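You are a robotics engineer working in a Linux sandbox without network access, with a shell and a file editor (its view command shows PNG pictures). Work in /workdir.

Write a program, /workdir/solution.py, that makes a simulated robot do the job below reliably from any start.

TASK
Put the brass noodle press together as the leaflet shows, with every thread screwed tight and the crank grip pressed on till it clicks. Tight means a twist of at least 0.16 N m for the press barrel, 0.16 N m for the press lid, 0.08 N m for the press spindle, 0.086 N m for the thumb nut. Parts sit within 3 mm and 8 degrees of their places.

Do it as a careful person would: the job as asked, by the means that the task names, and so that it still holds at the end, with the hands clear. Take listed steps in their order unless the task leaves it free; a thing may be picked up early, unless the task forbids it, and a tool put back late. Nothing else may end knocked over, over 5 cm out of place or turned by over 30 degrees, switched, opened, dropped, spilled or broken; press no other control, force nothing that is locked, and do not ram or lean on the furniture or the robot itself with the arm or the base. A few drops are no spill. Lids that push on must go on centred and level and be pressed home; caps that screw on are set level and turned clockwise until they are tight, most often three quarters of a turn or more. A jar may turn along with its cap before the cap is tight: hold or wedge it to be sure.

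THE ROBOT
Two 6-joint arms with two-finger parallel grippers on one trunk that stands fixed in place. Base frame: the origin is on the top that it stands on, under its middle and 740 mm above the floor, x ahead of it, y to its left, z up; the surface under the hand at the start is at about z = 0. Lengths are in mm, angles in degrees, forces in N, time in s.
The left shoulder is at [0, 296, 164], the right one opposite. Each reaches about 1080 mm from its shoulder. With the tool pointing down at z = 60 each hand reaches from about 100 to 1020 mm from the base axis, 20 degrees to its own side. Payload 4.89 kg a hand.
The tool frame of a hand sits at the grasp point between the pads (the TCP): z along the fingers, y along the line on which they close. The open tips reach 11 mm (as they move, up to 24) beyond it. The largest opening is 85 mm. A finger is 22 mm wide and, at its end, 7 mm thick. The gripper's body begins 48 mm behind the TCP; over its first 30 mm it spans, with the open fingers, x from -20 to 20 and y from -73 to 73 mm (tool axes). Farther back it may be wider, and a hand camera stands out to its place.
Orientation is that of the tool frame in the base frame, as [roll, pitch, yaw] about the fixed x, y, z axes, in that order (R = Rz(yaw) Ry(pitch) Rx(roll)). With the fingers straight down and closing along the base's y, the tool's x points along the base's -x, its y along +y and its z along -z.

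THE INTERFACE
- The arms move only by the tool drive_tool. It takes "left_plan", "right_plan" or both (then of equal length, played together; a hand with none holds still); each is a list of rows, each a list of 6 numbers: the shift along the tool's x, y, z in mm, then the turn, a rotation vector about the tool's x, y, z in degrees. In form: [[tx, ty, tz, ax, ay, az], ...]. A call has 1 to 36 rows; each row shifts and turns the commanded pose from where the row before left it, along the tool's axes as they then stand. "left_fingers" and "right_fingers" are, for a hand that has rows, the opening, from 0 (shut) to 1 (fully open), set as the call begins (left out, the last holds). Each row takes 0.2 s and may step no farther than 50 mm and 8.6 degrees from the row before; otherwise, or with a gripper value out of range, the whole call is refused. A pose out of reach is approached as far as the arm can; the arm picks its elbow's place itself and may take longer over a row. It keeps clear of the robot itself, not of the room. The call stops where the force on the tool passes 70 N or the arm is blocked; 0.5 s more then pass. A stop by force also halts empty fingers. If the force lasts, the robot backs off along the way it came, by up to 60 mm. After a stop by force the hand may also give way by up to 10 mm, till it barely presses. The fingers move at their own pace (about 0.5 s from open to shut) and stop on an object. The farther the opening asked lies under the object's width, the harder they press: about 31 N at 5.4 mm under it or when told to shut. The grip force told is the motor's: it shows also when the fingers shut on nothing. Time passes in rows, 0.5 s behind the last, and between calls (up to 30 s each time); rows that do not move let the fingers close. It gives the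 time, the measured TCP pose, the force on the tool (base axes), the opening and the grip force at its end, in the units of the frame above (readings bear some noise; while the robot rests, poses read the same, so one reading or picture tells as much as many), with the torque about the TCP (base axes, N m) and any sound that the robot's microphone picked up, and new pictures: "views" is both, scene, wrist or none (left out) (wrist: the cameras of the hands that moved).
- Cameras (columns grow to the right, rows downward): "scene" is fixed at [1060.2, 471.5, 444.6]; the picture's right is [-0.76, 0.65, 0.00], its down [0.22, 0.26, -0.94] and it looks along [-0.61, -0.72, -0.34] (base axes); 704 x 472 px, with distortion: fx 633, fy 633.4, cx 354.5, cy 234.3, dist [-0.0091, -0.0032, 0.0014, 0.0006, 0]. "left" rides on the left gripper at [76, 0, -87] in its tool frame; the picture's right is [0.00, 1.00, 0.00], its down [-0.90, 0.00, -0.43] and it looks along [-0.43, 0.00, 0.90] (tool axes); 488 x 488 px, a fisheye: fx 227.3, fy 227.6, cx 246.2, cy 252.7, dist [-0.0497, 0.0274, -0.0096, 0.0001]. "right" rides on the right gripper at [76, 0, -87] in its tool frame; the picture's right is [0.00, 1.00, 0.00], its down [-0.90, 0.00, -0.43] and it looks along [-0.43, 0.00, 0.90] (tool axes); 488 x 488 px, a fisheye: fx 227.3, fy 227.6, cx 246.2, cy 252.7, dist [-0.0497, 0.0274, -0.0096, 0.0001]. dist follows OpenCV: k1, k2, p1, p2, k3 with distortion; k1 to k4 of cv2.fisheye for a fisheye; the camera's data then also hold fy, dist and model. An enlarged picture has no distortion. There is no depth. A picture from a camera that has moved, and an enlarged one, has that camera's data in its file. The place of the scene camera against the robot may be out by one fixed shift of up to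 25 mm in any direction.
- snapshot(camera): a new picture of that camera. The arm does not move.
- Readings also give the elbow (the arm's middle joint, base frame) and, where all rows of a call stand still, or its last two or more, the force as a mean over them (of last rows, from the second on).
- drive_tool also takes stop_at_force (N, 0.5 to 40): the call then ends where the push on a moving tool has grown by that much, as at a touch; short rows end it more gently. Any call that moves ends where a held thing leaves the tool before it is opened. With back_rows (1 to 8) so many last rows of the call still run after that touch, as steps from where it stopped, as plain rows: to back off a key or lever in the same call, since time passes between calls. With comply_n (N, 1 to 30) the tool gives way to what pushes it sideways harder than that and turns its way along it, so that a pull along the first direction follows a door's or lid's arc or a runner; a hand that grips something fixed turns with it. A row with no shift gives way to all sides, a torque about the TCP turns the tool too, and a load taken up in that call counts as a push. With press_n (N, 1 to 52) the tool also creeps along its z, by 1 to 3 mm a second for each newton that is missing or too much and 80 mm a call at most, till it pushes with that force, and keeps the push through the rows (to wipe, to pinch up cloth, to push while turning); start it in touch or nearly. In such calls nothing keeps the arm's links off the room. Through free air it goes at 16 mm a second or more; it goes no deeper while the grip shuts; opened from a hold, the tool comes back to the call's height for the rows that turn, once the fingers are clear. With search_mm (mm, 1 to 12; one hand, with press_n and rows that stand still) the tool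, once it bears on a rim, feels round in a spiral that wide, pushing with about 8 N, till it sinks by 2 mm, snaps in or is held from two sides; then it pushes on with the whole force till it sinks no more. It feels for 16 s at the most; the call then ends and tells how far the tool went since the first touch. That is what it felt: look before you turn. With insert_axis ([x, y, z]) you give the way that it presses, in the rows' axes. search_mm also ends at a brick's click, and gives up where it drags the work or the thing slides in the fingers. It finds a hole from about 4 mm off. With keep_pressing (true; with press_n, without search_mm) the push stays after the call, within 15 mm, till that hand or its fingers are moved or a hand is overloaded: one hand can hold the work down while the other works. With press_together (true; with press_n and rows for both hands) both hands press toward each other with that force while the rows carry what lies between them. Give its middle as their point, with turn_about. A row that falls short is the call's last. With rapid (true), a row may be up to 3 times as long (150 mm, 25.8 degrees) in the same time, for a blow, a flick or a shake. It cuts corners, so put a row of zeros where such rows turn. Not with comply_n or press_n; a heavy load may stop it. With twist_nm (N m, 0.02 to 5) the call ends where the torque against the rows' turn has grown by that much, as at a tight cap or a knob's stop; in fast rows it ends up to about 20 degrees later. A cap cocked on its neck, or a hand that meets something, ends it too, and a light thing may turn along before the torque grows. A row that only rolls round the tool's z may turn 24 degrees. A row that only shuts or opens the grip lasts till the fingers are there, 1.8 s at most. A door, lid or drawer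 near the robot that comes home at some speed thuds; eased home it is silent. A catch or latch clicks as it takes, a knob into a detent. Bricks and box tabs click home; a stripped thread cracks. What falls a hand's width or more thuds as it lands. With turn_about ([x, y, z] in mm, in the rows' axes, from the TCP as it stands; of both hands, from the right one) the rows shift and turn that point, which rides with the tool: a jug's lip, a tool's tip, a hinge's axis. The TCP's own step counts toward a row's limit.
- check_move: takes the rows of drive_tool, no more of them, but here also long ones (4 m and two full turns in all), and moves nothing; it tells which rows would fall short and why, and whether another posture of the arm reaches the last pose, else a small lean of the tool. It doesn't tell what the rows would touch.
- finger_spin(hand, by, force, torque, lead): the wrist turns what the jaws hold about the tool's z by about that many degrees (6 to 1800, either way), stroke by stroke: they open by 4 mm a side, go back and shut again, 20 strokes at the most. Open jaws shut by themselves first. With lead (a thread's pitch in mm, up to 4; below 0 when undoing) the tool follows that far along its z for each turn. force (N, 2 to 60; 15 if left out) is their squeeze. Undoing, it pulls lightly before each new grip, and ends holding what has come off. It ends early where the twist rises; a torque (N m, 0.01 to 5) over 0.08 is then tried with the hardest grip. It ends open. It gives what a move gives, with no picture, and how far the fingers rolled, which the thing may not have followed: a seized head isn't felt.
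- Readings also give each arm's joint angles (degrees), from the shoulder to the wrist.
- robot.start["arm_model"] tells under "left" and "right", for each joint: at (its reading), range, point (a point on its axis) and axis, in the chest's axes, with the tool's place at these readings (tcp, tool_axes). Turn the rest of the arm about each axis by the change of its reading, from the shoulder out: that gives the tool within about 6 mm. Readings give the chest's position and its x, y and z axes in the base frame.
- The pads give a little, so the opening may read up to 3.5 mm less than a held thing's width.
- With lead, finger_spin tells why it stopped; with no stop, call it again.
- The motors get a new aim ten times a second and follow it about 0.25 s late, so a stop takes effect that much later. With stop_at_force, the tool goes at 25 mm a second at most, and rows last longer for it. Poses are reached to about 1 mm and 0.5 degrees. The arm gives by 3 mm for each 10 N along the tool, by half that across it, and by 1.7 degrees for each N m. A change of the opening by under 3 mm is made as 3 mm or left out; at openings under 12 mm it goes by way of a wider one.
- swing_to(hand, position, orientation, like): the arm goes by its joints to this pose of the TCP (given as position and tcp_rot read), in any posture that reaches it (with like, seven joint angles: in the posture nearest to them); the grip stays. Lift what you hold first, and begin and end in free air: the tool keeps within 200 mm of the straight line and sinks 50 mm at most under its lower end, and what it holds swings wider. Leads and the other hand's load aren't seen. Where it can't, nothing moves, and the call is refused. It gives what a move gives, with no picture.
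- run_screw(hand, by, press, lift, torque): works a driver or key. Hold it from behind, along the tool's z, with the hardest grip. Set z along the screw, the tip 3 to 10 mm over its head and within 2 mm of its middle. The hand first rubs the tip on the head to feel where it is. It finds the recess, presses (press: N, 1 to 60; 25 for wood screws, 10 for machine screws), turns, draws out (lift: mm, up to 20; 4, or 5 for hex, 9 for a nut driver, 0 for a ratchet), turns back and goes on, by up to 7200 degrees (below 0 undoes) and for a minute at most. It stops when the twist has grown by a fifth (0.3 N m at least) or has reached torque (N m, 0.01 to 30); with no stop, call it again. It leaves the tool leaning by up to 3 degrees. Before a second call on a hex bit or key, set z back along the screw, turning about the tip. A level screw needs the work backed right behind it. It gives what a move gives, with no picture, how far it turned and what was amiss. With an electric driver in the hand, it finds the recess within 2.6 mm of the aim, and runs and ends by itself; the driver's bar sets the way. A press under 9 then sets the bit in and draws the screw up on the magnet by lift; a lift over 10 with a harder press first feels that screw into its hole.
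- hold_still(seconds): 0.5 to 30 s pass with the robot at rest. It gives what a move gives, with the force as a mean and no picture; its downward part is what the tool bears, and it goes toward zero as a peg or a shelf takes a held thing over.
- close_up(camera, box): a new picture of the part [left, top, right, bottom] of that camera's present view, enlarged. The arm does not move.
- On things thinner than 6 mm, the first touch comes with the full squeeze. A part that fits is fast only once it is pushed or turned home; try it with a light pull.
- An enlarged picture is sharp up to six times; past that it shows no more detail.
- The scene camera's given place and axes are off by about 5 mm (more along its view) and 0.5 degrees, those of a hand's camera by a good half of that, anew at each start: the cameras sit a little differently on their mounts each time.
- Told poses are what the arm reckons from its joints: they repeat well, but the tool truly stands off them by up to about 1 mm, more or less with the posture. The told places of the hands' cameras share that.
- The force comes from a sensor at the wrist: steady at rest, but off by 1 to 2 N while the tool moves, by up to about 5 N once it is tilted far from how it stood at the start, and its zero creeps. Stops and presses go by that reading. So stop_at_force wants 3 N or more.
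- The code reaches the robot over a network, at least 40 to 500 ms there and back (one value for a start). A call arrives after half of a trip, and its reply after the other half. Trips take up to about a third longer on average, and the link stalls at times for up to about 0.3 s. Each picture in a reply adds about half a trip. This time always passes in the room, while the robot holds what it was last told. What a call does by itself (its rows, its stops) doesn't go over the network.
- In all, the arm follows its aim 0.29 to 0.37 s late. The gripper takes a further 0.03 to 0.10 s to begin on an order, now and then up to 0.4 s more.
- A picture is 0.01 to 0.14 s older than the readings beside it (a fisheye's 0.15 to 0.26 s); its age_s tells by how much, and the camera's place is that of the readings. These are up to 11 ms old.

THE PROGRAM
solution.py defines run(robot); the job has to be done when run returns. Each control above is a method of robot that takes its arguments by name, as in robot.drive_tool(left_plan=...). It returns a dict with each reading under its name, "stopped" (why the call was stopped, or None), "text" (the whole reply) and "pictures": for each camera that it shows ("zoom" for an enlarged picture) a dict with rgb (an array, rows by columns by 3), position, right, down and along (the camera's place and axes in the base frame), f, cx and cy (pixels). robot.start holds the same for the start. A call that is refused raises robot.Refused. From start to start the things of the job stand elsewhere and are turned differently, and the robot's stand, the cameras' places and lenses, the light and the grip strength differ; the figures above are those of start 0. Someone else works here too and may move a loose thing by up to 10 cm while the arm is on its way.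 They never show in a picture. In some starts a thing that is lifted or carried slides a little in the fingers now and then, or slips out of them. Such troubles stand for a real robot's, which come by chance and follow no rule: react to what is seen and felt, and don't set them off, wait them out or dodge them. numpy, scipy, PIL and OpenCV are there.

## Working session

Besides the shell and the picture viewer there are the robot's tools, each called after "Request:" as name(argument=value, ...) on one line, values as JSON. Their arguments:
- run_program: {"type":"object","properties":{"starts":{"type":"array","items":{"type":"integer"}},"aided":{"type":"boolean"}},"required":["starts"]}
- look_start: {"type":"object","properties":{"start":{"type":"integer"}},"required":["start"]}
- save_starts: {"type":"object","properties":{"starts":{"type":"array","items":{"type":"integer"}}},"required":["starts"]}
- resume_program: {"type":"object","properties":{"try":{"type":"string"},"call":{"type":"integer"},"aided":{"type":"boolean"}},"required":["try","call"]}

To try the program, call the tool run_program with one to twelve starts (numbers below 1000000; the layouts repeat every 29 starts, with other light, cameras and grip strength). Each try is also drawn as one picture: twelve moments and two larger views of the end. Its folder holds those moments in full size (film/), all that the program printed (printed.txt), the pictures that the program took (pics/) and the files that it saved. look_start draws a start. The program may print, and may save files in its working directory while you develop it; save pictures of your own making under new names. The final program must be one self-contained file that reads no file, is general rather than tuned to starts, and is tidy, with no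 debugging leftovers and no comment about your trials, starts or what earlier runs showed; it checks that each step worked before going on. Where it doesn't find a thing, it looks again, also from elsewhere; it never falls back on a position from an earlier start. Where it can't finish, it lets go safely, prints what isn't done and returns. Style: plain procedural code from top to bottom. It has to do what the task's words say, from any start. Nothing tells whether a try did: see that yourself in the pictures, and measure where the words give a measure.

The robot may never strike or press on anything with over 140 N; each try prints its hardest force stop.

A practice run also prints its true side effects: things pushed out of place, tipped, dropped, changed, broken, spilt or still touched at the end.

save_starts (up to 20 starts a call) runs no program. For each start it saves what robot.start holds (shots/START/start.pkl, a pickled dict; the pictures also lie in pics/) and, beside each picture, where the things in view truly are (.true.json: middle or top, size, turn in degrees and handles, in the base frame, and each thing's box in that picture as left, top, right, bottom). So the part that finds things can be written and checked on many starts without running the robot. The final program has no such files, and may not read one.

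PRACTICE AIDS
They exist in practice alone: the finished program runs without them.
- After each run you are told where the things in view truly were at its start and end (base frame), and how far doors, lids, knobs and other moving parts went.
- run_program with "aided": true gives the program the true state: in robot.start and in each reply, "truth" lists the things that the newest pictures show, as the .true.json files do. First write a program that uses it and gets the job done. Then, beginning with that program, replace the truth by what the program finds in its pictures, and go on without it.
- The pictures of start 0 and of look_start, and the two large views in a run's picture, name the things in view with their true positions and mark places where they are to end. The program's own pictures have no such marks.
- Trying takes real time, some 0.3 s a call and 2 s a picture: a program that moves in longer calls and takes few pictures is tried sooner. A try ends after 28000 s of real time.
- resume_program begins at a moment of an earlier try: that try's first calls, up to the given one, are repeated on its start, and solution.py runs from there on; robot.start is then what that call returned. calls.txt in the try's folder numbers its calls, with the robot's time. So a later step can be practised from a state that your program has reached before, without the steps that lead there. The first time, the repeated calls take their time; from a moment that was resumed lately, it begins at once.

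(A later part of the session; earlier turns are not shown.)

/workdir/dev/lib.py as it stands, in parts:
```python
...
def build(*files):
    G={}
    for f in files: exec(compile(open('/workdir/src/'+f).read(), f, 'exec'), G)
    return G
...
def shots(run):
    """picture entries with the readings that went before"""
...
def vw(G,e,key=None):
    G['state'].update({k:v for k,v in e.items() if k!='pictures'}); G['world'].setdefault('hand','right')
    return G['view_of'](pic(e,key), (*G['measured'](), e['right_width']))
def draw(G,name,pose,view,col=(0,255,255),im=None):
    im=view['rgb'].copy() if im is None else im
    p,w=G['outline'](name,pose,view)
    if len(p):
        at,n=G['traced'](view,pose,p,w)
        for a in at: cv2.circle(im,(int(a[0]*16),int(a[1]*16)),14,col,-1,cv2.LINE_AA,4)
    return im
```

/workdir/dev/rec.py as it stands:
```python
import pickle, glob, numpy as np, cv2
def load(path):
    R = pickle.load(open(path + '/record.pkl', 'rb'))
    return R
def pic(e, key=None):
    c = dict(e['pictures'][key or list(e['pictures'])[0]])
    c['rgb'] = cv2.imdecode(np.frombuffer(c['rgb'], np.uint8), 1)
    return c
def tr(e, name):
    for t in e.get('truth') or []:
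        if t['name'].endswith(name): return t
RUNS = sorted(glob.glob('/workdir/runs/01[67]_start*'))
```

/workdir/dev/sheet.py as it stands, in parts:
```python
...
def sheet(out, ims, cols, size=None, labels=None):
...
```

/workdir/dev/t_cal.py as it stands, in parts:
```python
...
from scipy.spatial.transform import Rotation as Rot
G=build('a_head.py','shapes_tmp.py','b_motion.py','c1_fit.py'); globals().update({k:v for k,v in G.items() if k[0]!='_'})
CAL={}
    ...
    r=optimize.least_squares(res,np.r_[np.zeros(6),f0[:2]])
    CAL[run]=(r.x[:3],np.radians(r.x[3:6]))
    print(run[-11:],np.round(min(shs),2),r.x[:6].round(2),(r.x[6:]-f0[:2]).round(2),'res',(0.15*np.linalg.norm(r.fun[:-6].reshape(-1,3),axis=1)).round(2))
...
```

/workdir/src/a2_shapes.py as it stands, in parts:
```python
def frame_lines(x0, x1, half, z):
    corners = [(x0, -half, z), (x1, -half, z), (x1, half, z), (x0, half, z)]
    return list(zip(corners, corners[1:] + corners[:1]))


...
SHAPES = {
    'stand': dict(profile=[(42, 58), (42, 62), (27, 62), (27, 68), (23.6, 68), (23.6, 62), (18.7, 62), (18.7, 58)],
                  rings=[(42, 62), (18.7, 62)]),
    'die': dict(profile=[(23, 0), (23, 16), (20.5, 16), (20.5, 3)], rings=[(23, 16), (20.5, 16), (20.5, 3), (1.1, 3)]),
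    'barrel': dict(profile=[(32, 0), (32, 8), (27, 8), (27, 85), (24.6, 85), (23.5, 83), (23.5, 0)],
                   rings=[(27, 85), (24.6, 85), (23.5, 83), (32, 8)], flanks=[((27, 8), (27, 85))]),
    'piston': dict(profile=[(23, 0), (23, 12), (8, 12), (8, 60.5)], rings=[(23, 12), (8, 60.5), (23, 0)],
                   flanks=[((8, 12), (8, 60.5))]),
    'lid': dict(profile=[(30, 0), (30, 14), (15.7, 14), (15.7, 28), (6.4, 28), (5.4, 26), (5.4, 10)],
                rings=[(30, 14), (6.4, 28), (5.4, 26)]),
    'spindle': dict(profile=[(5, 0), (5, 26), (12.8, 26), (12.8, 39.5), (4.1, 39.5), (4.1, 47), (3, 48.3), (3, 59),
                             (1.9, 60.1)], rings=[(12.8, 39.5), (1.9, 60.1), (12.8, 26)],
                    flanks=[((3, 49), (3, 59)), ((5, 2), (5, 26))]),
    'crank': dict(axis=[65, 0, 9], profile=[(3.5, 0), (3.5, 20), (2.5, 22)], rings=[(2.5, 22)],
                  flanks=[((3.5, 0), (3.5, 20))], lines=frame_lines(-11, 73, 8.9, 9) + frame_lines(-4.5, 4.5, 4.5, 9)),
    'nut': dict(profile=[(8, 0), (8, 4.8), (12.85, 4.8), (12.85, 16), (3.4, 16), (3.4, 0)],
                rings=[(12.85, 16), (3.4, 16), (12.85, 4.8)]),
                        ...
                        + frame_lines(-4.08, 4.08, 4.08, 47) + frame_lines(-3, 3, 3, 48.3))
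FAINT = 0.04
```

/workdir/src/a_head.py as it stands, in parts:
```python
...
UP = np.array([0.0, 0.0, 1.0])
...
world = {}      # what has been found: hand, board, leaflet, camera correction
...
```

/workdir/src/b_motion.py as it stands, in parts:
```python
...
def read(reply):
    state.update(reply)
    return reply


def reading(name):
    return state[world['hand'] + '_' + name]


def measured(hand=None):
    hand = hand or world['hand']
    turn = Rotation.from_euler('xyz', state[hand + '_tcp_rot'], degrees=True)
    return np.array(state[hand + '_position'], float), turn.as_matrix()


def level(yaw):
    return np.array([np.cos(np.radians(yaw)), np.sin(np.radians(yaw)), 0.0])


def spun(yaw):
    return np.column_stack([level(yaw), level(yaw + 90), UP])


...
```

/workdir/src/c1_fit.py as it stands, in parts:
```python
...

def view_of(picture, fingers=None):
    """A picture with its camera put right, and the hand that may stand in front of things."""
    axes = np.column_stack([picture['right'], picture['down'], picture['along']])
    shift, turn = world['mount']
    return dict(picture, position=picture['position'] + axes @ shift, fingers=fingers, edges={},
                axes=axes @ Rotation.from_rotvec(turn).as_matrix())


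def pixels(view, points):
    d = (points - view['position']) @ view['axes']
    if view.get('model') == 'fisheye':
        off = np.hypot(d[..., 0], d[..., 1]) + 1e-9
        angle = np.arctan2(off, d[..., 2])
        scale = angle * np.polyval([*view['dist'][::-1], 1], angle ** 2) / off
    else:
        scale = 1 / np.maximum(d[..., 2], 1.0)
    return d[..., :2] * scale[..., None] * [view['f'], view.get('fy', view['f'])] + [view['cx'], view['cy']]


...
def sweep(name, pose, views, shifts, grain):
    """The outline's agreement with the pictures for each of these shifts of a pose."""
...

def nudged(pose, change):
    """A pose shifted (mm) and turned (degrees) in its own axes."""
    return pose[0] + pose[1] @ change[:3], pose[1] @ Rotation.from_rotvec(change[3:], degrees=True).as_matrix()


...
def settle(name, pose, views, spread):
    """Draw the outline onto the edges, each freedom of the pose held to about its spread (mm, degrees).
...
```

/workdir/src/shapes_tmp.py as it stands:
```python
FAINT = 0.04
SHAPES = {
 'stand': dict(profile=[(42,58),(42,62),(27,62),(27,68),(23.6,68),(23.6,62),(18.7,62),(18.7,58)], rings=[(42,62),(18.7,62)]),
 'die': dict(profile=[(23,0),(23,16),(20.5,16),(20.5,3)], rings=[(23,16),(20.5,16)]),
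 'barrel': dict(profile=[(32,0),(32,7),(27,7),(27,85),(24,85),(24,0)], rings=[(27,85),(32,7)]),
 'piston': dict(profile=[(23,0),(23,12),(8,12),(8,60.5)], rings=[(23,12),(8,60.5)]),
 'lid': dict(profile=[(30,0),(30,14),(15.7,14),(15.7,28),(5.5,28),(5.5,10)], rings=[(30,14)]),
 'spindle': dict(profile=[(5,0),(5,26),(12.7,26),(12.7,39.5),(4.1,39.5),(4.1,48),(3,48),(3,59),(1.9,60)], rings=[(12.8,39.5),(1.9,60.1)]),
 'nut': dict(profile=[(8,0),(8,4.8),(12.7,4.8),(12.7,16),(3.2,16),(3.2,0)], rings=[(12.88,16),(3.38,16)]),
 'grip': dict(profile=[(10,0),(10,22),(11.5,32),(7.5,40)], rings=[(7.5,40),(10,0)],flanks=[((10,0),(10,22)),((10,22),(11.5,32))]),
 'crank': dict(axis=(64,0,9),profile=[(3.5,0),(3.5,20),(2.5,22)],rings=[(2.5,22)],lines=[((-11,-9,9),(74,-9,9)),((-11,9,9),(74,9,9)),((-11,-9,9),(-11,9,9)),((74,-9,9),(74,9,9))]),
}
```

View /workdir/tmp/a.png

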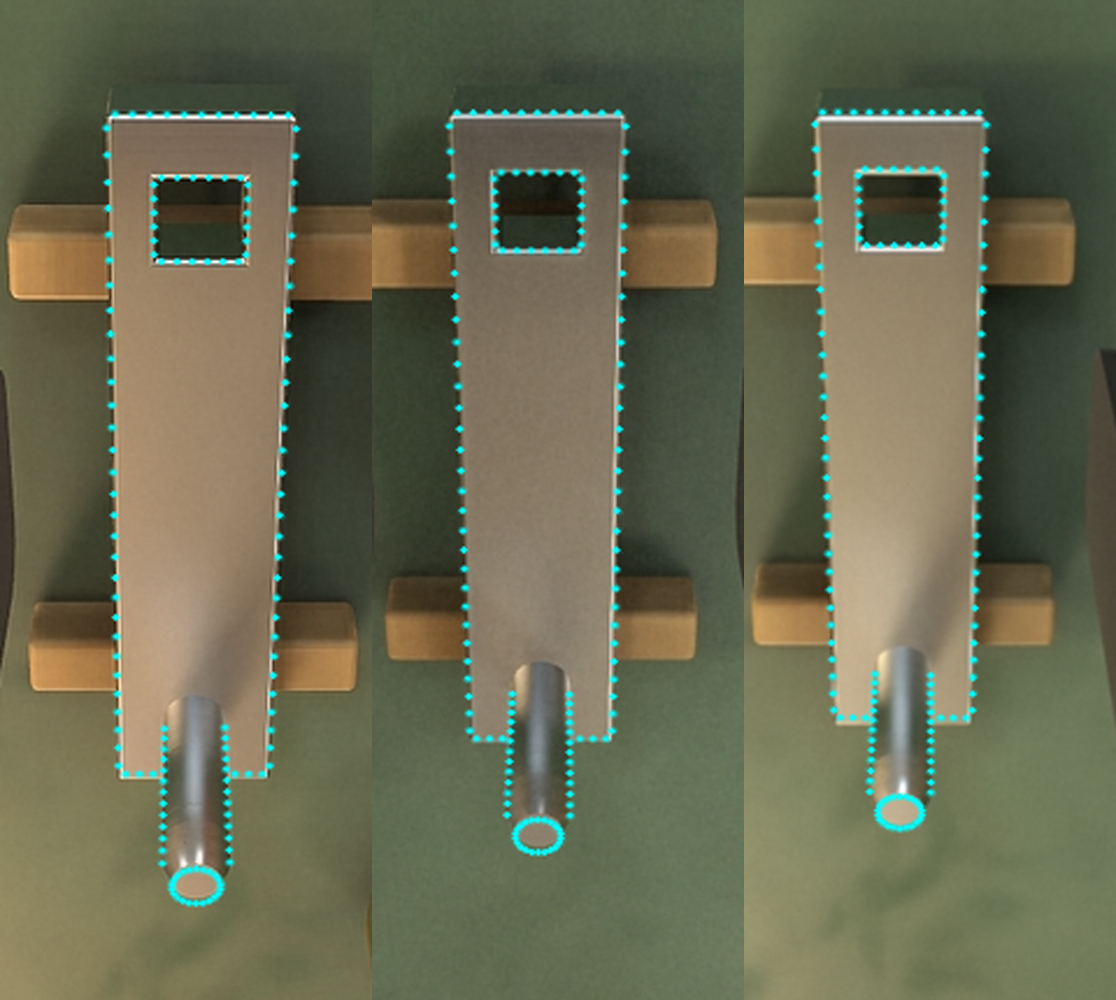

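```bash
cd /workdir; python3 - <<'E'
s=open('src/a2_shapes.py').read()
s=s.replace("rings=[(23, 16), (20.5, 16), (20.5, 3), (1.1, 3)]","rings=[(23, 16), (20.5, 16), (20.4, 3.2), (1, 3.2)]")
s=s.replace("(32, 8), (27, 8), (27, 85), (24.6, 85), (23.5, 83), (23.5, 0)]","(32, 9), (27, 9), (27, 85), (24.5, 85), (23.5, 83.3), (23.5, 0)]")
s=s.replace("rings=[(27, 85), (24.6, 85), (23.5, 83), (32, 8)], flanks=[((27, 8), (27, 85))]","rings=[(27, 85), (24.5, 85), (23.5, 83.3), (32, 9)], flanks=[((27, 9), (27, 85))]")
s=s.replace("(8, 60.5), (23, 0)]","(8, 60.5), (23, 1.5)]").replace("profile=[(23, 0), (23, 12)","profile=[(22, 0), (23, 1.5), (23, 12)")
s=s.replace("(6.4, 28), (5.4, 26)","(6.3, 28), (5.3, 26.4)").replace("(5.4, 10)","(5.3, 10)")
s=s.replace("rings=[(12.8, 39.5), (1.9, 60.1), (12.8, 26)]","rings=[(12.9, 39.4), (2, 60), (12.9, 26.4)]").replace("(5, 26), (12.8, 26), (12.8, 39.5), (4.1, 39.5)","(5, 26.4), (12.9, 26.4), (12.9, 39.4), (4.1, 39.4)").replace("(1.9, 60.1)","(2, 60)")
s=s.replace("frame_lines(-11, 73, 8.9, 9) + frame_lines(-4.5, 4.5, 4.5, 9)","frame_lines(-11, 73.2, 8.85, 9) + frame_lines(-4.35, 4.3, 4.45, 9)")
s=s.replace("(3.4, 16)","(3.3, 16)").replace("(3.4, 0)","(3.3, 0)").replace("4.8)","5)")
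open('src/a2_shapes.py','w').write(s)
E
cd dev; cat > t_pin.py <<'E'
from lib import *
G=build('a_head.py','a2_shapes.py','b_motion.py','c1_fit.py'); globals().update({k:v for k,v in G.items() if k[0]!='_'})
CAL=pickle.load(open('/workdir/tmp/cal.pkl','rb'))
c=SHAPES['crank']
SHAPES['bar']=dict(axis=c['axis'],profile=c['profile'],lines=c['lines'][:3])
SHAPES['pin']=dict(axis=c['axis'],profile=c['profile'],rings=c['rings'],flanks=c['flanks'])
ims=[]
for run in RUNS:
    world['mount']=CAL[run]
    S=[e for e in shots(run) if e['tag']=='see_fitted nut']; V=[vw(G,e) for e in S]
    t=tr(S[0],'crank'); R=spun(t['yaw']); f0=np.r_[t['centre'][:2],179]-31*R[:,0]
    g=np.mgrid[-3:3.1:.75,-3:3.1:.75,-1:1.1].reshape(3,-1).T
    s=sweep('nut',(f0+9*UP,R),V,g,0.4); nut,shn=settle('nut',(f0+9*UP+g[s.argmax()],R),V[1::2],[3,3,3,0,0,0])
    s=sweep('bar',(f0,R),V,g,0.4); bar,shb=settle('bar',(f0+g[s.argmax()],R),V,[3,3,3,1,1,3])
    g=np.mgrid[-2:2.1:.4,-1:1.1:.5,-1:1.1:.5].reshape(3,-1).T@R.T
    s=sweep('pin',bar,V[::2],g,0.2); pin,shp=settle('pin',(bar[0]+g[s.argmax()],bar[1]),V[::2],[3,3,3,0,0,0])
    print(run[-8:],'nut z %.1f'%nut[0][2],'bar z %.1f'%bar[0][2],'tilt',np.degrees(bar[1][2,:2]).round(1),'bar-nut',((bar[0]-nut[0])@R).round(2),'pin-bar',((pin[0]-bar[0])@R).round(2),np.round([shn,shb,shp],2))
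E
python3 t_pin.py
```

```text
6_start3 nut z 187.4 bar z 176.4 tilt [1.3 1.5] bar-nut [  0.75   0.69 -11.04] pin-bar [-1.25  0.51  0.64] [0.59 0.75 0.45]
6_start8 nut z 187.9 bar z 177.7 tilt [0.9 0.9] bar-nut [ -0.06   0.47 -10.2 ] pin-bar [-0.96  0.2   0.26] [0.76 0.82 0.7 ]
7_start1 nut z 187.6 bar z 179.3 tilt [-0.8 -1.1] bar-nut [ 0.52  0.35 -8.3 ] pin-bar [-2.36 -0.27  0.58] [0.7  0.75 0.45]
_start10 nut z 187.5 bar z 177.4 tilt [0.6 0.4] bar-nut [  0.68   0.03 -10.1 ] pin-bar [-1.47  0.06  0.56] [0.73 0.77 0.83]
_start12 nut z 187.6 bar z 176.9 tilt [0.9 1.1] bar-nut [  0.45   0.22 -10.65] pin-bar [-1.79  0.45 -0.05] [0.64 0.67 0.47]
_start13 nut z 187.4 bar z 178.2 tilt [-0.1  0.7] bar-nut [ 0.64  0.19 -9.21] pin-bar [-1.76  0.08  0.55] [0.77 0.78 0.75]
_start18 nut z 187.3 bar z 180.1 tilt [-1.6  0.1] bar-nut [ 0.5   0.11 -7.17] pin-bar [-1.51  0.05 -1.05] [0.77 0.78 0.75]
_start19 nut z 187.3 bar z 179.8 tilt [-1.2  0. ] bar-nut [ 0.33  0.2  -7.53] pin-bar [-2.15 -0.09  0.24] [0.76 0.83 0.82]
7_start2 nut z 187.8 bar z 178.1 tilt [0.2 1.5] bar-nut [ 0.4   0.42 -9.73] pin-bar [-1.53  0.49  0.3 ] [0.75 0.79 0.77]
7_start4 nut z 187.8 bar z 179.3 tilt [-0.8  0.1] bar-nut [ 0.31  0.36 -8.51] pin-bar [-2.01  0.04  0.28] [0.71 0.84 0.91]
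7_start5 nut z 187.1 bar z 178.0 tilt [-0.2  1. ] bar-nut [ 0.63  0.23 -9.14] pin-bar [-1.72  0.3   0.63] [0.71 0.79 0.73]
7_start7 nut z 187.3 bar z 177.9 tilt [0.2 0.6] bar-nut [ 0.78  0.17 -9.35] pin-bar [-0.85 -0.15 -1.08] [0.77 0.72 0.68]
```

```bash
cd /workdir; python3 - <<'E'
s=open('src/a2_shapes.py').read()
s=s.replace("axis=[65, 0, 9]","axis=[64, 0, 9]")
s=s.replace("FAINT = 0.04","SHAPES['pin'] = dict(SHAPES['crank'], lines=frame_lines(40, 72.8, 8.85, 9)[:3])\nFAINT = 0.04")
open('src/a2_shapes.py','w').write(s)
s=open('src/c1_fit.py').read()
s=s.replace('''def nudged(pose, change):
    """A pose shifted (mm) and turned (degrees) in its own axes."""
    return pose[0] + pose[1] @ change[:3], pose[1] @ Rotation.from_rotvec(change[3:], degrees=True).as_matrix()
''','''def nudged(name, pose, change):
    """A pose shifted (mm) and turned (degrees) in its own axes, about the middle of the part's first ring."""
    pivot = SHAPES[name].get('rings', [(0, 0)])[0][1] * UP
    axes = pose[1] @ Rotation.from_rotvec(change[3:], degrees=True).as_matrix()
    return pose[0] + pose[1] @ (change[:3] + pivot) - axes @ pivot, axes
''')
s=s.replace("nudged(pose, change","nudged(name, pose, change")
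s+='''

def locate(name, pose, views, span):
    """Find a part within this span of a pose: shifts (mm) and turns (degrees) about its own axes."""
    step = max(0.8, (np.prod([2 * s for s in span[:3] if s > 1]) / 1500) ** (1 / max(1, sum(s > 1 for s in span[:3]))))
    ranges = [np.linspace(-s, s, 2 * int(s / d + 0.4) + 1) * (s / d > 0.6) for s, d in zip(span, [step] * 3 + [3] * 3)]
    shifts, turns = (np.stack(np.meshgrid(*part), -1).reshape(-1, 3) for part in (ranges[:3], ranges[3:]))
    found = []
    for turn in turns:
        turned = nudged(name, pose, np.r_[0, 0, 0, turn])
        scores = sweep(name, turned, views, shifts @ pose[1].T, 0.5 * step)
        found.append((scores.max(), turned[0] + pose[1] @ shifts[scores.argmax()], turned[1]))
    found.sort(key=lambda f: -f[0])
    return max((settle(name, f[1:], views, span) for f in found[:2]), key=lambda result: result[1])
'''
open('src/c1_fit.py','w').write(s)
E
cd dev; cat > t_all.py <<'E'
from lib import *
import time
G=build('a_head.py','a2_shapes.py','b_motion.py','c1_fit.py'); globals().update({k:v for k,v in G.items() if k[0]!='_'})
CAL=pickle.load(open('/workdir/tmp/cal.pkl','rb'))
rng=np.random.default_rng(0)
def tpose(e,name):
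    t=tr(e,name)
    if not t: return None
    R=spun(t['yaw']); return np.r_[t['centre'][:2],t['foot_top_z'][0]]-(31*R[:,0] if name=='crank' else 0),R
bad=[];lab=[]
for name in sys.argv[1:]:
    L=[];H=[];N=[];t0=time.time()
    for run in RUNS:
        world['mount']=CAL[run]; ref=None
        for e in shots(run):
            if not e['tag'].endswith(' '+name): continue
            tp=tpose(e,name); v=vw(G,e); p,R=G['measured']()
            if e['tag'].startswith('see_loose') and tp:
                if np.linalg.norm(pixels(v,tp[0]+8*UP)-244)>170: continue
                guess=(tp[0]+np.r_[rng.uniform(-8,8,2),0],tp[1]@spun(rng.uniform(-5,5)))
                pose,sh=locate(name,guess,[v],[12,12,0,0,0,7*(name=='crank')]); L.append((*(pose[0]-tp[0])[:2],sh))
                if np.linalg.norm(pose[0]-tp[0])>2.5: bad.append(draw(G,name,pose,v)); lab.append(f"{run[-8:]} {e['i']} {sh:.2f}")
                off=(tp[0]+25*level(rng.uniform(0,360)),tp[1]); N.append(locate(name,off,[v],[12,12,0,0,0,7*(name=='crank')])[1])
            if e['tag'].startswith('see_between') and tp: last=locate(name,tp,[v],[3,3,0,0,0,3*(name=='crank')])[0]
            if e['tag'].startswith('see_taken') and tp:
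                yaw=np.degrees(np.arctan2(-R[0,1],R[1,1]))
                pose,sh=locate(name,(last[0],spun(yaw)),[v],[3,3,0,0,0,2*(name=='crank')])
                free,sh2=settle(name,pose,[v],[4,0.5,4,0.3,5,0.5*(name=='crank')])
                ref=(R.T@(pose[0]-p),R.T@pose[1],R.T@(free[0]-pose[0]),sh)
            if e['tag'].startswith('see_held'):
                exp=(p+R@ref[0],R@ref[1])
                pose,sh=locate(name,exp,[v],[4,0.5,6,0.3,9,0.5*(name=='crank')])
                d=(pose[0]-exp[0])@exp[1]; tl=np.degrees((exp[1].T@pose[1])[0,2]); t=tr(e,name)
                H.append((*ref[0][:2],*d,tl,ref[3],sh,t['tilt'] if t else -1))
                if np.linalg.norm(d)>1.2 or abs(tl)>1.5 or sh<0.55: print('   ',name,run[-8:],e['i'],np.round(H[-1],2),'ref free',ref[2].round(2)); bad.append(draw(G,name,pose,v)); lab.append(f"{run[-8:]} {e['i']} {sh:.2f}")
    L=np.array(L);H=np.array(H)
    print(name,'loose max err',abs(L[:,:2]).max().round(1),'share min/med',L[:,2].min().round(2),np.median(L[:,2]).round(2),'neg max',np.round(max(N),2),'| held x,y',H[:,:2].mean(0).round(2),H[:,:2].std(0).round(2),'d med',np.median(H[:,2:6],0).round(2),'mad',np.median(abs(H[:,2:6]-np.median(H[:,2:6],0)),0).round(2),'sh',H[:,6:8].min(0).round(2),'%.0fs'%(time.time()-t0))
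if bad: sheet('/workdir/tmp/bad_%s.png'%sys.argv[1],bad[:15],5,380,lab)
E
(python3 t_all.py die barrel piston lid > ../tmp/o1.txt 2>&1 &  python3 t_all.py spindle crank nut grip > ../tmp/o2.txt 2>&1; wait); cat ../tmp/o1.txt ../tmp/o2.txt
```

```text
    die _start12 31 [ 1.75  0.68  1.32  0.21 -0.98 -0.03  0.94  0.88  0.  ] ref free [-0.27 -0.01  0.34]
die loose max err 1.8 share min/med 0.87 0.95 neg max 0.26 | held x,y [0.27 0.3 ] [1.   0.54] d med [ 0.19 -0.08 -0.24 -0.02] mad [0.16 0.15 0.16 0.04] sh [0.89 0.88] 14s
    barrel 6_start3 65 [-0.16  0.84  7.3  -0.24 -3.64 -2.61  0.87  0.4   0.  ] ref free [ 0.01 -0.11  0.13]
    barrel 6_start8 51 [-1.89  0.68 -0.48 -1.21  0.38  0.34  0.86  0.74  0.  ] ref free [ 0.38 -0.13 -0.1 ]
    barrel 7_start1 49 [-0.71  0.18  0.97 -1.34 -0.12  0.16  0.86  0.72  1.  ] ref free [ 0.34 -0.31 -0.08]
    barrel _start10 72 [-0.77  0.73 -0.69 -1.28  0.7   0.1   0.86  0.81  0.  ] ref free [ 0.4  -0.04 -0.2 ]
    barrel _start12 48 [-1.27  1.25  7.97 -0.42 -4.83 -2.63  0.88  0.46  0.  ] ref free [-0.03 -0.09  0.28]
    barrel _start13 73 [ 0.98 -0.97  1.04  1.33 -0.07 -0.07  0.86  0.8   0.  ] ref free [0.21 0.08 0.04]
    barrel _start19 50 [ 0.54  0.91  5.48 -0.45 -3.31 -2.7   0.89  0.44  0.  ] ref free [ 0.32  0.1  -0.09]
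    barrel 7_start2 62 [ 1.12 -0.51  0.96  1.03 -0.1  -0.01  0.85  0.75  0.  ] ref free [ 0.01 -0.06  0.26]
    barrel 7_start4 49 [ 0.42 -0.24 -1.63 -0.32  0.41 -0.11  0.88  0.77  0.  ] ref free [ 0.14  0.03 -0.15]
    barrel 7_start5 58 [-1.17 -0.86 -1.87  0.8  -0.37  0.11  0.88  0.78  0.  ] ref free [ 0.12 -0.05  0.02]
    barrel 7_start7 49 [ 0.78  0.11  2.02 -0.21 -0.05 -0.03  0.84  0.76  1.  ] ref free [0.29 0.1  0.  ]
barrel loose max err 1.4 share min/med 0.84 0.87 neg max 0.17 | held x,y [-0.15  0.16] [0.95 0.7 ] d med [ 0.97 -0.28 -0.09 -0.02] mad [1.55 0.63 0.38 0.16] sh [0.84 0.4 ] 19s
    piston _start18 105 [ 1.14  1.31 -1.07 -1.12 -1.31  0.81  0.56  0.81  1.  ] ref free [ 0.45  0.33 -1.44]
piston loose max err 1.7 share min/med 0.78 0.88 neg max 0.25 | held x,y [0.35 0.23] [0.75 0.68] d med [-0.2  -0.02  0.32  0.1 ] mad [0.08 0.24 0.17 0.08] sh [0.56 0.72] 12s
    lid 6_start3 141 [-0.68  1.08  0.5  -1.03  0.68  0.1   0.79  0.72  0.  ] ref free [ 0.09 -0.02 -0.09]
    lid 7_start1 112 [ 0.63  0.47  1.06 -0.87  0.48  0.2   0.75  0.72  0.  ] ref free [ 0.13 -0.01 -0.22]
    lid _start10 124 [-0.03  0.93 -0.39 -1.3   0.33  0.28  0.74  0.76  0.  ] ref free [ 0.2  -0.09 -0.24]
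    lid _start12 117 [-0.1   1.33  0.32 -1.8  -0.43 -0.13  0.81  0.74  0.  ] ref free [-0.11 -0.01  0.2 ]
    lid _start13 134 [ 1.1  -0.51  1.68  1.12 -0.27 -0.02  0.78  0.75  0.  ] ref free [0.   0.03 0.05]
    lid _start18 134 [ 0.96 -0.43  1.49  0.35 -0.26  0.35  0.79  0.75  0.  ] ref free [ 0.15  0.05 -0.34]
    lid _start19 105 [ 0.6   0.52 -0.78 -1.14  0.32  0.17  0.77  0.72  0.  ] ref free [ 0.26  0.   -0.36]
    lid 7_start2 114 [ 0.15 -0.25  0.86  1.01 -0.18  0.01  0.75  0.76  0.  ] ref free [-0.09 -0.07  0.23]
    lid 7_start4 114 [ 0.89 -0.19 -1.54 -0.38  0.18 -0.06  0.8   0.79  1.  ] ref free [ 0.05  0.05 -0.18]
    lid 7_start5 134 [-0.99  0.17 -2.   -0.29 -0.22  0.31  0.79  0.76  0.  ] ref free [ 0.19 -0.02 -0.3 ]
    lid 7_start7 100 [ 0.46 -0.16  1.14  0.19  0.54  0.08  0.75  0.74  0.  ] ref free [ 0.26  0.   -0.28]
lid loose max err 2.3 share min/med 0.73 0.83 neg max 0.19 | held x,y [0.19 0.29] [0.68 0.59] d med [ 0.41 -0.61  0.15  0.13] mad [0.76 0.61 0.35 0.15] sh [0.74 0.72] 10s
    spindle 6_start3 177 [-2.78  1.22  0.28 -1.6  -0.51  0.68  0.53  0.56  1.  ] ref free [ 0.07 -0.36  0.62]
    spindle 6_start8 143 [-3.01  1.01 -0.61 -1.67 -0.76  0.9   0.48  0.48  1.  ] ref free [ 0.28 -0.66  0.71]
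    spindle 7_start1 150 [ 0.33  0.79  0.79 -1.05 -0.01  0.61  0.61  0.58  1.  ] ref free [ 0.38 -0.19  0.  ]
    spindle _start10 161 [ 0.23  0.64 -0.97 -0.57  0.19  0.54  0.33  0.38  2.  ] ref free [0.02 0.08 0.56]
    spindle _start12 154 [-1.1   0.2   2.87 -0.61 -0.68 -4.81  0.3   0.39  3.  ] ref free [-0.01  0.06 -0.71]
    spindle _start13 173 [-0.02 -1.14  1.12  1.62 -0.24  0.04  0.52  0.51  2.  ] ref free [0.22 0.43 0.08]
    spindle _start18 173 [-1.78  0.19 -0.87 -0.37 -0.13  2.81  0.24  0.31  4.  ] ref free [-1.23 -0.18  1.39]
    spindle _start19 144 [-1.74 -0.25 -0.98 -0.89 -1.13  0.99  0.24  0.3   4.  ] ref free [-0.2  -0.09  1.11]
    spindle 7_start2 153 [ 1.3  -0.18  1.14  0.74 -0.79  0.75  0.55  0.62  1.  ] ref free [-0.04 -0.59  0.83]
    spindle 7_start4 152 [-0.87  0.25 -1.75 -0.91 -0.61  0.67  0.58  0.55  1.  ] ref free [ 0.14 -0.54  0.4 ]
    spindle 7_start5 172 [-1.73 -0.8   2.14  0.27 -0.6  -5.56  0.31  0.29  4.  ] ref free [-1.46 -0.16  0.74]
    spindle 7_start7 139 [0.77 0.45 1.14 0.03 0.42 0.49 0.41 0.62 1.  ] ref free [0.29 0.47 0.12]
spindle loose max err 1.8 share min/med 0.64 0.69 neg max 0.21 | held x,y [-0.87  0.2 ] [1.33 0.67] d med [ 0.53 -0.59 -0.56  0.64] mad [1.27 0.54 0.28 0.21] sh [0.24 0.29] 9s
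    crank 7_start1 205 [10.97  0.97  4.23 -0.42 -6.22 -2.66  0.8   0.74  0.  ] ref free [ 1.28 -0.07 -1.46]
    crank _start10 219 [ 9.18  0.27  3.37 -0.69 -4.9  -3.05  0.92  0.86  0.  ] ref free [ 1.08 -0.02 -1.36]
    crank _start12 213 [ 9.2   0.06 -1.96 -0.04  2.17  5.67  0.92  0.82  4.  ] ref free [ 1.2   0.04 -1.38]
    crank _start13 230 [12.27  0.9   1.28 -0.44 -1.35 -1.9   0.8   0.81  0.  ] ref free [ 0.04  0.02 -0.18]
    crank _start18 230 [10.7   0.9   1.37 -0.29 -2.    2.87  0.82  0.87  4.  ] ref free [ 1.1  -0.12 -1.26]
    crank _start19 201 [11.54 -0.7   0.28 -0.34 -1.83  1.25  0.83  0.85  0.  ] ref free [ 0.81 -0.01 -0.99]
    crank 7_start2 226 [10.87  0.7   0.85 -0.37 -1.87 -1.05  0.85  0.82  0.  ] ref free [ 0.13 -0.   -0.26]
    crank 7_start4 206 [11.02 -0.94  1.42 -0.54 -2.09 -1.16  0.79  0.9   0.  ] ref free [ 0.54 -0.04 -0.99]
    crank 7_start5 232 [11.74 -0.85  3.27 -0.18 -4.2  -4.03  0.75  0.84  0.  ] ref free [-0.07 -0.01  0.  ]
    crank 7_start7 194 [ 9.79  1.18 -0.49 -0.85 -0.19  2.7   0.88  0.82  0.  ] ref free [ 0.71 -0.06 -1.23]
crank loose max err 1.7 share min/med 0.77 0.84 neg max 0.45 | held x,y [10.51  0.25] [1.04 0.71] d med [ 1.06 -0.42 -1.85 -0.65] mad [1.07 0.1  1.08 1.95] sh [0.75 0.74] 14s
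    nut 6_start3 250 [-1.02  1.33  0.18 -1.55  0.04 -0.42  0.79  0.81  0.  ] ref free [-0.44  0.07  0.38]
    nut 6_start8 213 [-2.51  0.68  0.43 -1.17 -0.75  0.65  0.84  0.65  0.  ] ref free [-0.65 -0.    1.08]
    nut 7_start1 226 [-0.66  0.8   1.38 -0.88 -0.09 -0.19  0.8   0.8   0.  ] ref free [-0.13 -0.01  0.12]
    nut _start12 233 [-0.94  0.96  0.93 -1.46 -1.05  0.45  0.76  0.72  1.  ] ref free [-0.35  0.02  0.59]
    nut _start13 249 [ 1.44 -0.32  2.02  0.95 -0.74 -0.25  0.84  0.72  1.  ] ref free [-0.3   0.03  0.51]
    nut _start18 250 [ 0.23  0.79  0.91 -0.7  -0.69 -0.56  0.68  0.63  3.  ] ref free [ 0.22 -0.02 -0.28]
    nut _start19 220 [-2.05  0.2  -1.34 -1.1  -0.32  0.22  0.85  0.77  0.  ] ref free [-0.24 -0.    0.46]
    nut 7_start2 246 [ 1.87 -0.06  1.36  0.65 -1.05  0.42  0.83  0.76  0.  ] ref free [0.1  0.01 0.06]
    nut 7_start4 226 [-1.83 -0.57 -1.17  0.   -0.49  0.16  0.79  0.69  0.  ] ref free [-0.26  0.02  0.49]
    nut 7_start5 251 [ 0.06 -0.65 -1.65  0.56 -0.3   0.44  0.86  0.79  0.  ] ref free [0.15 0.   0.24]
    nut 7_start7 215 [ 0.44  0.8   2.31 -0.66 -0.55 -1.62  0.79  0.71  0.  ] ref free [-0.89 -0.01  0.67]
nut loose max err 1.5 share min/med 0.8 0.84 neg max 0.21 | held x,y [-0.41  0.38] [1.29 0.62] d med [ 0.67 -0.79 -0.52  0.13] mad [0.79 0.53 0.23 0.32] sh [0.68 0.63] 9s
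    grip 6_start3 302 [-1.08  1.12 -0.3  -1.62  0.25  0.31  0.39  0.77  2.  ] ref free [ 0.46 -0.87 -0.41]
    grip _start12 286 [-1.32  0.08 -0.01  0.66 -0.73  0.34  0.47  0.37  3.  ] ref free [-0.54 -0.58  0.63]
    grip _start13 304 [-0.61 -0.69 -0.85  0.93  0.53  0.17  0.48  0.5   2.  ] ref free [ 0.19  0.22 -0.26]
    grip _start18 304 [-1.11  0.31 -1.11 -0.88  0.48  0.28  0.51  0.7   2.  ] ref free [ 0.52 -0.9  -0.38]
    grip _start19 274 [-3.05  0.42 -2.34 -0.22  3.84 -1.95  0.36  0.39  4.  ] ref free [ 0.34 -0.11 -0.74]
grip loose max err 1.4 share min/med 0.74 0.86 neg max 0.27 | held x,y [-1.39  0.23] [0.92 0.59] d med [-0.32 -0.28  0.01  0.28] mad [0.32 0.71 0.3  0.04] sh [0.36 0.37] 8s
```

```bash
cd /workdir/dev; cat > t_rig.py <<'E'
from lib import *
G=build('a_head.py','a2_shapes.py','b_motion.py','c1_fit.py'); globals().update({k:v for k,v in G.items() if k[0]!='_'})
CAL=pickle.load(open('/workdir/tmp/cal.pkl','rb'))
def tpose(e,name):
    t=tr(e,name)
    if not t: return None
    R=spun(t['yaw']); return np.r_[t['centre'][:2],t['foot_top_z'][0]]-(31*R[:,0] if name=='crank' else 0),R
for run in RUNS[:12]:
    world['mount']=CAL[run]; C=[];Y=[];D=[]
    for e in shots(run)[1:]:
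        v=vw(G,e); p,R=G['measured'](); c=pic(e); C.append(R.T@(c['position']-p))
        k,name=(e['tag'].split()+[''])[:2]
        if k in('see_taken','see_held','see_loose') and name in('die','barrel','lid','nut','piston'):
            tp=tpose(e,name)
            if not tp: continue
            pose,sh=locate(name,tp,[v],[3,3,2,0,0,0]); yaw=np.arctan2(-R[0,1],R[1,1])
            if sh>.6:
                D.append(pose[0]-tp[0])
                if k!='see_loose': Y.append(((R.T@(pose[0]-p))[1],*R[:2,1],k=='see_held'))
    Y=np.array(Y); A=np.c_[np.ones(len(Y)),Y[:,1:3]]; x=np.linalg.lstsq(A,Y[:,0],rcond=None)[0]
    print(run[-8:],'cam in tool',np.mean(C,0).round(1),np.std(C,0).round(2),'y fit',x.round(2),'res',np.std(A@x-Y[:,0]).round(2),'raw',np.std(Y[:,0]).round(2),'vision-truth',np.mean(D,0).round(2),np.std(D,0).round(2))
E
python3 t_rig.py
```

```text
6_start3 cam in tool [ 76.1   0.3 -85.7] [0.67 0.49 0.25] y fit [ 0.28 -0.25  0.61] res 0.24 raw 0.53 vision-truth [-0.13  0.99 -0.07] [0.3  0.37 0.48]
6_start8 cam in tool [ 76.2   0.3 -85.7] [0.61 0.5  0.18] y fit [-0.06 -0.16  0.5 ] res 0.24 raw 0.49 vision-truth [0.86 0.26 0.05] [0.65 0.35 0.57]
7_start1 cam in tool [ 76.4   0.3 -85.7] [0.61 0.51 0.18] y fit [ 0.1  -0.56  0.4 ] res 0.15 raw 0.36 vision-truth [-0.36  0.35  0.11] [0.3  0.36 0.47]
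_start10 cam in tool [ 76.    0.1 -85.8] [0.51 0.45 0.23] y fit [0.26 0.26 0.61] res 0.14 raw 0.57 vision-truth [0.27 0.95 0.12] [0.44 0.36 0.52]
_start12 cam in tool [ 76.2   0.2 -85.5] [0.71 0.6  0.19] y fit [ 0.17 -0.41  0.91] res 0.15 raw 0.87 vision-truth [-0.1   1.74 -0.17] [0.49 0.33 0.51]
_start13 cam in tool [ 76.5   0.  -85.7] [0.48 0.69 0.17] y fit [-0.03 -0.57 -0.48] res 0.24 raw 0.58 vision-truth [-0.36 -0.37 -0.11] [0.37 0.39 0.46]
_start18 cam in tool [ 76.5   0.2 -85.5] [0.63 0.66 0.19] y fit [ 0.04 -0.52  0.09] res 0.43 raw 0.46 vision-truth [-0.69 -0.    0.41] [0.28 0.37 0.62]
_start19 cam in tool [ 76.    0.1 -85.4] [0.55 0.72 0.17] y fit [-0.27  0.93  0.44] res 0.59 raw 0.81 vision-truth [0.28 0.29 0.13] [0.47 0.45 0.69]
7_start2 cam in tool [ 76.5  -0.1 -85.8] [0.44 0.49 0.16] y fit [ 0.06 -0.32 -0.59] res 0.13 raw 0.54 vision-truth [-0.06 -0.66 -0.26] [0.38 0.29 0.7 ]
7_start4 cam in tool [ 76.1  -0.1 -85.7] [0.51 0.56 0.16] y fit [-0.33  0.82  0.08] res 0.12 raw 0.26 vision-truth [ 0.42 -0.18  0.18] [0.4  0.3  0.47]
7_start5 cam in tool [ 76.1  -0.2 -85.5] [0.59 0.57 0.17] y fit [ 0.07  1.12 -0.28] res 0.17 raw 0.39 vision-truth [ 1.06 -0.13 -0.03] [0.49 0.29 0.57]
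7_start7 cam in tool [ 76.5   0.1 -85.7] [0.51 0.61 0.17] y fit [-0.15 -0.61  0.09] res 0.34 raw 0.37 vision-truth [-1.01  0.35  0.26] [0.41 0.44 0.79]
```

```bash
cd /workdir/dev; cat > t_rig2.py <<'E'
from lib import *
from scipy.spatial.transform import Rotation as Rot
G=build('a_head.py','a2_shapes.py','b_motion.py','c1_fit.py'); globals().update({k:v for k,v in G.items() if k[0]!='_'})
world['mount']=(np.zeros(3),np.zeros(3))
for run in RUNS[:12]:
    A=[];b=[];rv=[]
    for e in shots(run)[1:]:
        v=vw(G,e); p,R=G['measured'](); c=pic(e); A.append(np.c_[R,np.eye(3)]); b.append(c['position']-p); rv.append(Rot.from_matrix(R.T@v['axes']))
    A=np.vstack(A); b=np.concatenate(b); x=np.linalg.lstsq(A,b,rcond=None)[0]; m=Rot.concatenate(rv); mm=m.mean()
    print(run[-8:],x.round(2),'res',(A@x-b).reshape(-1,3).std(0).round(2),'rot',mm.as_euler('xyz',degrees=True).round(2),(m*mm.inv()).as_rotvec(degrees=True).std(0).round(3))
E
python3 t_rig2.py
```

```text
6_start3 [ 7.629e+01  3.000e-02 -8.668e+01 -1.900e-01  7.600e-01 -1.070e+00] res [0.15 0.18 0.2 ] rot [-2.547e+01 -1.000e-02  8.996e+01] [0.038 0.038 0.045]
6_start8 [ 7.629e+01 -1.000e-02 -8.703e+01 -2.300e-01  7.500e-01 -1.370e+00] res [0.21 0.17 0.17] rot [-2.549e+01 -4.000e-02  8.997e+01] [0.071 0.089 0.048]
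7_start1 [ 7.630e+01  4.000e-02 -8.704e+01 -6.300e-01  4.400e-01 -1.330e+00] res [0.14 0.18 0.16] rot [-25.49   0.    89.97] [0.031 0.034 0.044]
_start10 [ 7.629e+01  3.000e-02 -8.694e+01  2.300e-01  5.800e-01 -1.170e+00] res [0.16 0.17 0.16] rot [-25.47   0.    89.97] [0.049 0.041 0.067]
_start12 [ 7.631e+01 -2.000e-02 -8.662e+01 -3.200e-01  8.500e-01 -1.160e+00] res [0.16 0.15 0.17] rot [-25.49  -0.    90.  ] [0.041 0.039 0.04 ]
_start13 [ 76.31   0.   -86.56  -0.73  -0.4   -0.87] res [0.14 0.19 0.16] rot [-2.548e+01  1.000e-02  8.997e+01] [0.05  0.058 0.055]
_start18 [ 7.631e+01 -1.000e-02 -8.680e+01 -8.800e-01 -7.000e-02 -1.330e+00] res [0.19 0.16 0.16] rot [-2.553e+01 -2.000e-02  9.003e+01] [0.086 0.077 0.061]
_start19 [ 7.634e+01  5.000e-02 -8.725e+01  7.400e-01  5.300e-01 -1.810e+00] res [0.19 0.14 0.16] rot [-2.548e+01  2.000e-02  9.004e+01] [0.047 0.059 0.032]
7_start2 [ 7.631e+01 -3.000e-02 -8.665e+01 -3.300e-01 -5.700e-01 -8.400e-01] res [0.16 0.15 0.16] rot [-2.547e+01 -1.000e-02  9.002e+01] [0.041 0.045 0.04 ]
7_start4 [ 7.631e+01 -5.000e-02 -8.713e+01  7.300e-01  1.000e-01 -1.390e+00] res [0.19 0.18 0.17] rot [-25.48  -0.    90.  ] [0.039 0.04  0.052]
7_start5 [ 7.631e+01  4.000e-02 -8.650e+01  8.300e-01 -2.800e-01 -1.030e+00] res [0.18 0.15 0.16] rot [-2.550e+01 -2.000e-02  9.001e+01] [0.043 0.046 0.035]
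7_start7 [ 7.629e+01  0.000e+00 -8.766e+01 -7.900e-01  3.000e-02 -1.950e+00] res [0.2  0.16 0.17] rot [-2.548e+01  3.000e-02  9.001e+01] [0.064 0.075 0.057]
```

```bash
cd /workdir; python3 - <<'E'
s=open('src/c1_fit.py').read()
a=s.index('def view_of'); b=s.index('def pixels')
s=s[:a]+'''def camera_axes(picture):
    return np.column_stack([picture['right'], picture['down'], picture['along']])


def view_of(picture):
    """A new picture of the hand camera, placed by the hand's pose and the camera's measured mount."""
    (place, tool), axes = measured(), camera_axes(picture)
    lever, turn = world['mount']
    return dict(picture, position=place + axes @ lever, axes=axes @ turn, edges={},
                fingers=(place, tool, reading('width')))


'''+s[b:]
open('src/c1_fit.py','w').write(s)
s=open('dev/lib.py').read()
s=s.replace("G['view_of'](pic(e,key), (*G['measured'](), e['right_width']))","G['view_of'](pic(e,key))")
s+='''
def lever0(G,run):
    e=shots(run)[0]; c=pic(e,'right'); return G['camera_axes'](c).T@(c['position']-e['right_position']), np.eye(3)
'''
open('dev/lib.py','w').write(s)
s=open('dev/t_cal.py').read()
s=s.replace("'shapes_tmp.py'","'a2_shapes.py'").replace("world['mount']=(np.zeros(3),np.zeros(3))","world['mount']=lever0(G,run)")
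s=s.replace("CAL[run]=(r.x[:3],np.radians(r.x[3:6]))","CAL[run]=(world['mount'][0]+r.x[:3],Rot.from_rotvec(r.x[3:6],degrees=True).as_matrix())")
open('dev/t_cal.py','w').write(s)
E
cd dev; python3 t_cal.py; sed -i 's/np.linalg.norm(d)>1.2 or abs(tl)>1.5 or sh<0.55/np.linalg.norm(d)>1.2 or abs(tl)>1.5 or sh<0.45/' t_all.py; (python3 t_all.py die barrel piston lid > ../tmp/o1.txt 2>&1 &  python3 t_all.py spindle crank nut grip > ../tmp/o2.txt 2>&1; wait); cat ../tmp/o1.txt ../tmp/o2.txt
```

```text
/016_start3 0.86 [-2.72  0.71 11.48  0.13  0.38 -0.  ] [0.05 0.16] res [0.05 0.31 0.14 0.27 0.13 0.25]
/016_start8 0.95 [0.15 1.37 0.33 0.06 0.   0.3 ] [ 1.22 -0.34] res [0.19 0.27 0.28 0.11 0.2  0.2 ]
/017_start1 0.95 [ 1.59  0.98 -2.99 -0.1   0.02  0.27] [ 0.32 -0.15] res [0.08 0.17 0.13 0.02 0.05 0.08]
017_start10 0.93 [-3.06 -0.08 -2.73 -0.1   0.05  0.09] [0.05 0.22] res [0.14 0.1  0.15 0.08 0.08 0.16]
017_start12 0.95 [-0.42  2.89 -1.65  0.15  0.17 -0.21] [-0.14  0.75] res [0.09 0.15 0.17 0.13 0.05 0.11]
017_start13 0.93 [ 1.13 -1.76 -1.3   0.13 -0.14  0.06] [ 0.1  -0.03] res [0.07 0.26 0.17 0.13 0.04 0.2 ]
017_start18 0.96 [-0.08  1.66 -2.   -0.23 -0.04 -0.04] [ 0.24 -0.1 ] res [0.07 0.19 0.12 0.06 0.13 0.03]
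017_start19 0.91 [-0.2   1.15 -4.1   0.13  0.07 -0.11] [-0.39 -0.34] res [0.13 0.38 0.23 0.1  0.06 0.13]
/017_start2 0.93 [ 2.54 -1.31  0.45  0.24 -0.01 -0.16] [ 0.06 -0.18] res [0.04 0.27 0.23 0.07 0.15 0.21]
/017_start4 0.94 [ 0.01 -1.61  6.92 -0.11 -0.11 -0.  ] [-0.13 -0.35] res [0.16 0.41 0.26 0.15 0.19 0.08]
/017_start5 0.91 [ 0.09 -2.21 -0.33  0.11 -0.36 -0.08] [0.2  0.04] res [0.15 0.27 0.16 0.02 0.12 0.14]
/017_start7 0.95 [-0.34  2.85  2.25 -0.28 -0.11 -0.11] [-0.21  0.29] res [0.1  0.06 0.07 0.04 0.03 0.09]
die loose max err 1.0 share min/med 0.9 0.94 neg max 0.27 | held x,y [0.15 0.01] [0.69 0.09] d med [ 0.23 -0.   -0.3  -0.02] mad [0.08 0.03 0.14 0.02] sh [0.89 0.89] 14s
barrel loose max err 1.1 share min/med 0.8 0.88 neg max 0.18 | held x,y [-0.2  -0.05] [0.88 0.18] d med [-0.04 -0.02  0.03  0.05] mad [0.2  0.07 0.14 0.1 ] sh [0.83 0.72] 16s
    piston _start18 105 [ 0.37  1.07 -1.37 -0.98 -1.07  0.8   0.59  0.81  1.  ] ref free [ 0.33  0.31 -1.08]
piston loose max err 12.6 share min/med 0.09 0.87 neg max 0.24 | held x,y [ 0.23 -0.01] [0.68 0.63] d med [-0.22 -0.06  0.36  0.1 ] mad [0.05 0.08 0.1  0.05] sh [0.59 0.77] 13s
lid loose max err 1.2 share min/med 0.74 0.84 neg max 0.17 | held x,y [0.01 0.04] [0.65 0.13] d med [-0.07 -0.03  0.09  0.12] mad [0.1  0.05 0.16 0.14] sh [0.72 0.71] 8s
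    spindle _start10 161 [ 0.75 -0.63 -0.58  0.65  1.17 -0.39  0.35  0.39  2.  ] ref free [ 0.87  0.66 -1.27]
    spindle _start12 154 [-1.   -0.34 -0.11 -0.31  0.82 -0.59  0.27  0.34  3.  ] ref free [ 0.06  0.36 -0.16]
    spindle _start18 173 [-1.56 -0.36 -1.26 -0.22 -1.    3.49  0.27  0.35  4.  ] ref free [-0.8  -0.14  1.5 ]
    spindle _start19 144 [-0.69 -0.5   0.68  0.09 -1.6   0.72  0.26  0.28  4.  ] ref free [0.05 0.05 0.97]
    spindle 7_start5 172 [-1.27 -0.5   1.75  0.17 -1.49 -1.11  0.33  0.3   4.  ] ref free [-1.43 -0.09  0.75]
spindle loose max err 1.1 share min/med 0.62 0.68 neg max 0.21 | held x,y [-0.77 -0.05] [0.96 0.41] d med [-0.09 -0.26 -0.47  0.61] mad [0.31 0.31 0.41 0.27] sh [0.26 0.28] 9s
    crank 7_start1 205 [11.41  0.14  3.79  0.06 -5.05 -4.73  0.87  0.82  0.  ] ref free [ 1.17  0.01 -1.25]
    crank _start10 219 [ 9.84  0.18 -0.35  0.29 -0.29  1.84  0.92  0.85  0.  ] ref free [ 1.04 -0.04 -1.33]
    crank _start12 213 [ 9.86  0.12 -1.94  0.01  1.99  5.48  0.93  0.83  4.  ] ref free [ 1.23  0.01 -1.48]
    crank _start18 230 [10.54  0.05  1.03 -0.03 -2.08  2.91  0.83  0.87  4.  ] ref free [ 1.42 -0.08 -1.7 ]
    crank _start19 201 [ 1.209e+01 -1.000e-02  5.000e-01 -2.500e-01 -1.640e+00  1.310e+00
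  9.100e-01  8.100e-01  0.000e+00] ref free [ 0.92 -0.01 -1.19]
    crank 7_start2 226 [10.61  0.2   1.37  0.16 -2.12 -1.15  0.87  0.82  0.  ] ref free [ 0.16  0.01 -0.28]
    crank 7_start4 206 [11.13  0.12  1.15 -0.28 -1.69 -1.03  0.85  0.9   0.  ] ref free [ 0.14  0.01 -0.33]
    crank 7_start5 232 [11.38 -0.04  0.71 -0.11 -1.17 -0.75  0.82  0.79  0.  ] ref free [ 0.03 -0.01 -0.1 ]
    crank 7_start7 194 [10.    0.09 -0.87 -0.29  0.22  2.91  0.89  0.86  0.  ] ref free [ 0.67 -0.02 -1.18]
crank loose max err 1.6 share min/med 0.79 0.84 neg max 0.43 | held x,y [10.78  0.12] [0.72 0.08] d med [ 0.38 -0.08 -1.07  0.47] mad [0.69 0.16 0.87 1.44] sh [0.82 0.79] 13s
    nut 6_start8 213 [-2.08 -0.04  0.67  0.08 -1.11  0.57  0.84  0.67  0.  ] ref free [-0.77  0.03  1.18]
    nut 7_start7 215 [-0.32  0.08  0.79 -0.07 -0.42 -1.66  0.87  0.72  0.  ] ref free [-0.69  0.02  0.4 ]
nut loose max err 1.1 share min/med 0.8 0.84 neg max 0.21 | held x,y [-0.33  0.06] [1.   0.11] d med [ 0.32 -0.01 -0.52  0.05] mad [0.17 0.03 0.26 0.26] sh [0.71 0.67] 7s
    grip _start12 286 [-0.84  0.04  0.34 -0.35 -0.32  0.31  0.48  0.41  3.  ] ref free [-0.35 -0.58  0.49]
    grip _start18 304 [-1.29 -0.06 -0.64 -0.87  0.55  0.28  0.52  0.7   2.  ] ref free [ 0.46 -0.89 -0.3 ]
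    grip _start19 274 [-2.24  0.4  -2.24 -0.35  4.16 -2.36  0.35  0.37  4.  ] ref free [ 0.77 -0.01 -0.81]
grip loose max err 0.8 share min/med 0.73 0.86 neg max 0.24 | held x,y [-1.26  0.16] [0.55 0.33] d med [-0.15 -0.35  0.05  0.31] mad [0.29 0.47 0.3  0.03] sh [0.35 0.37] 10s
```

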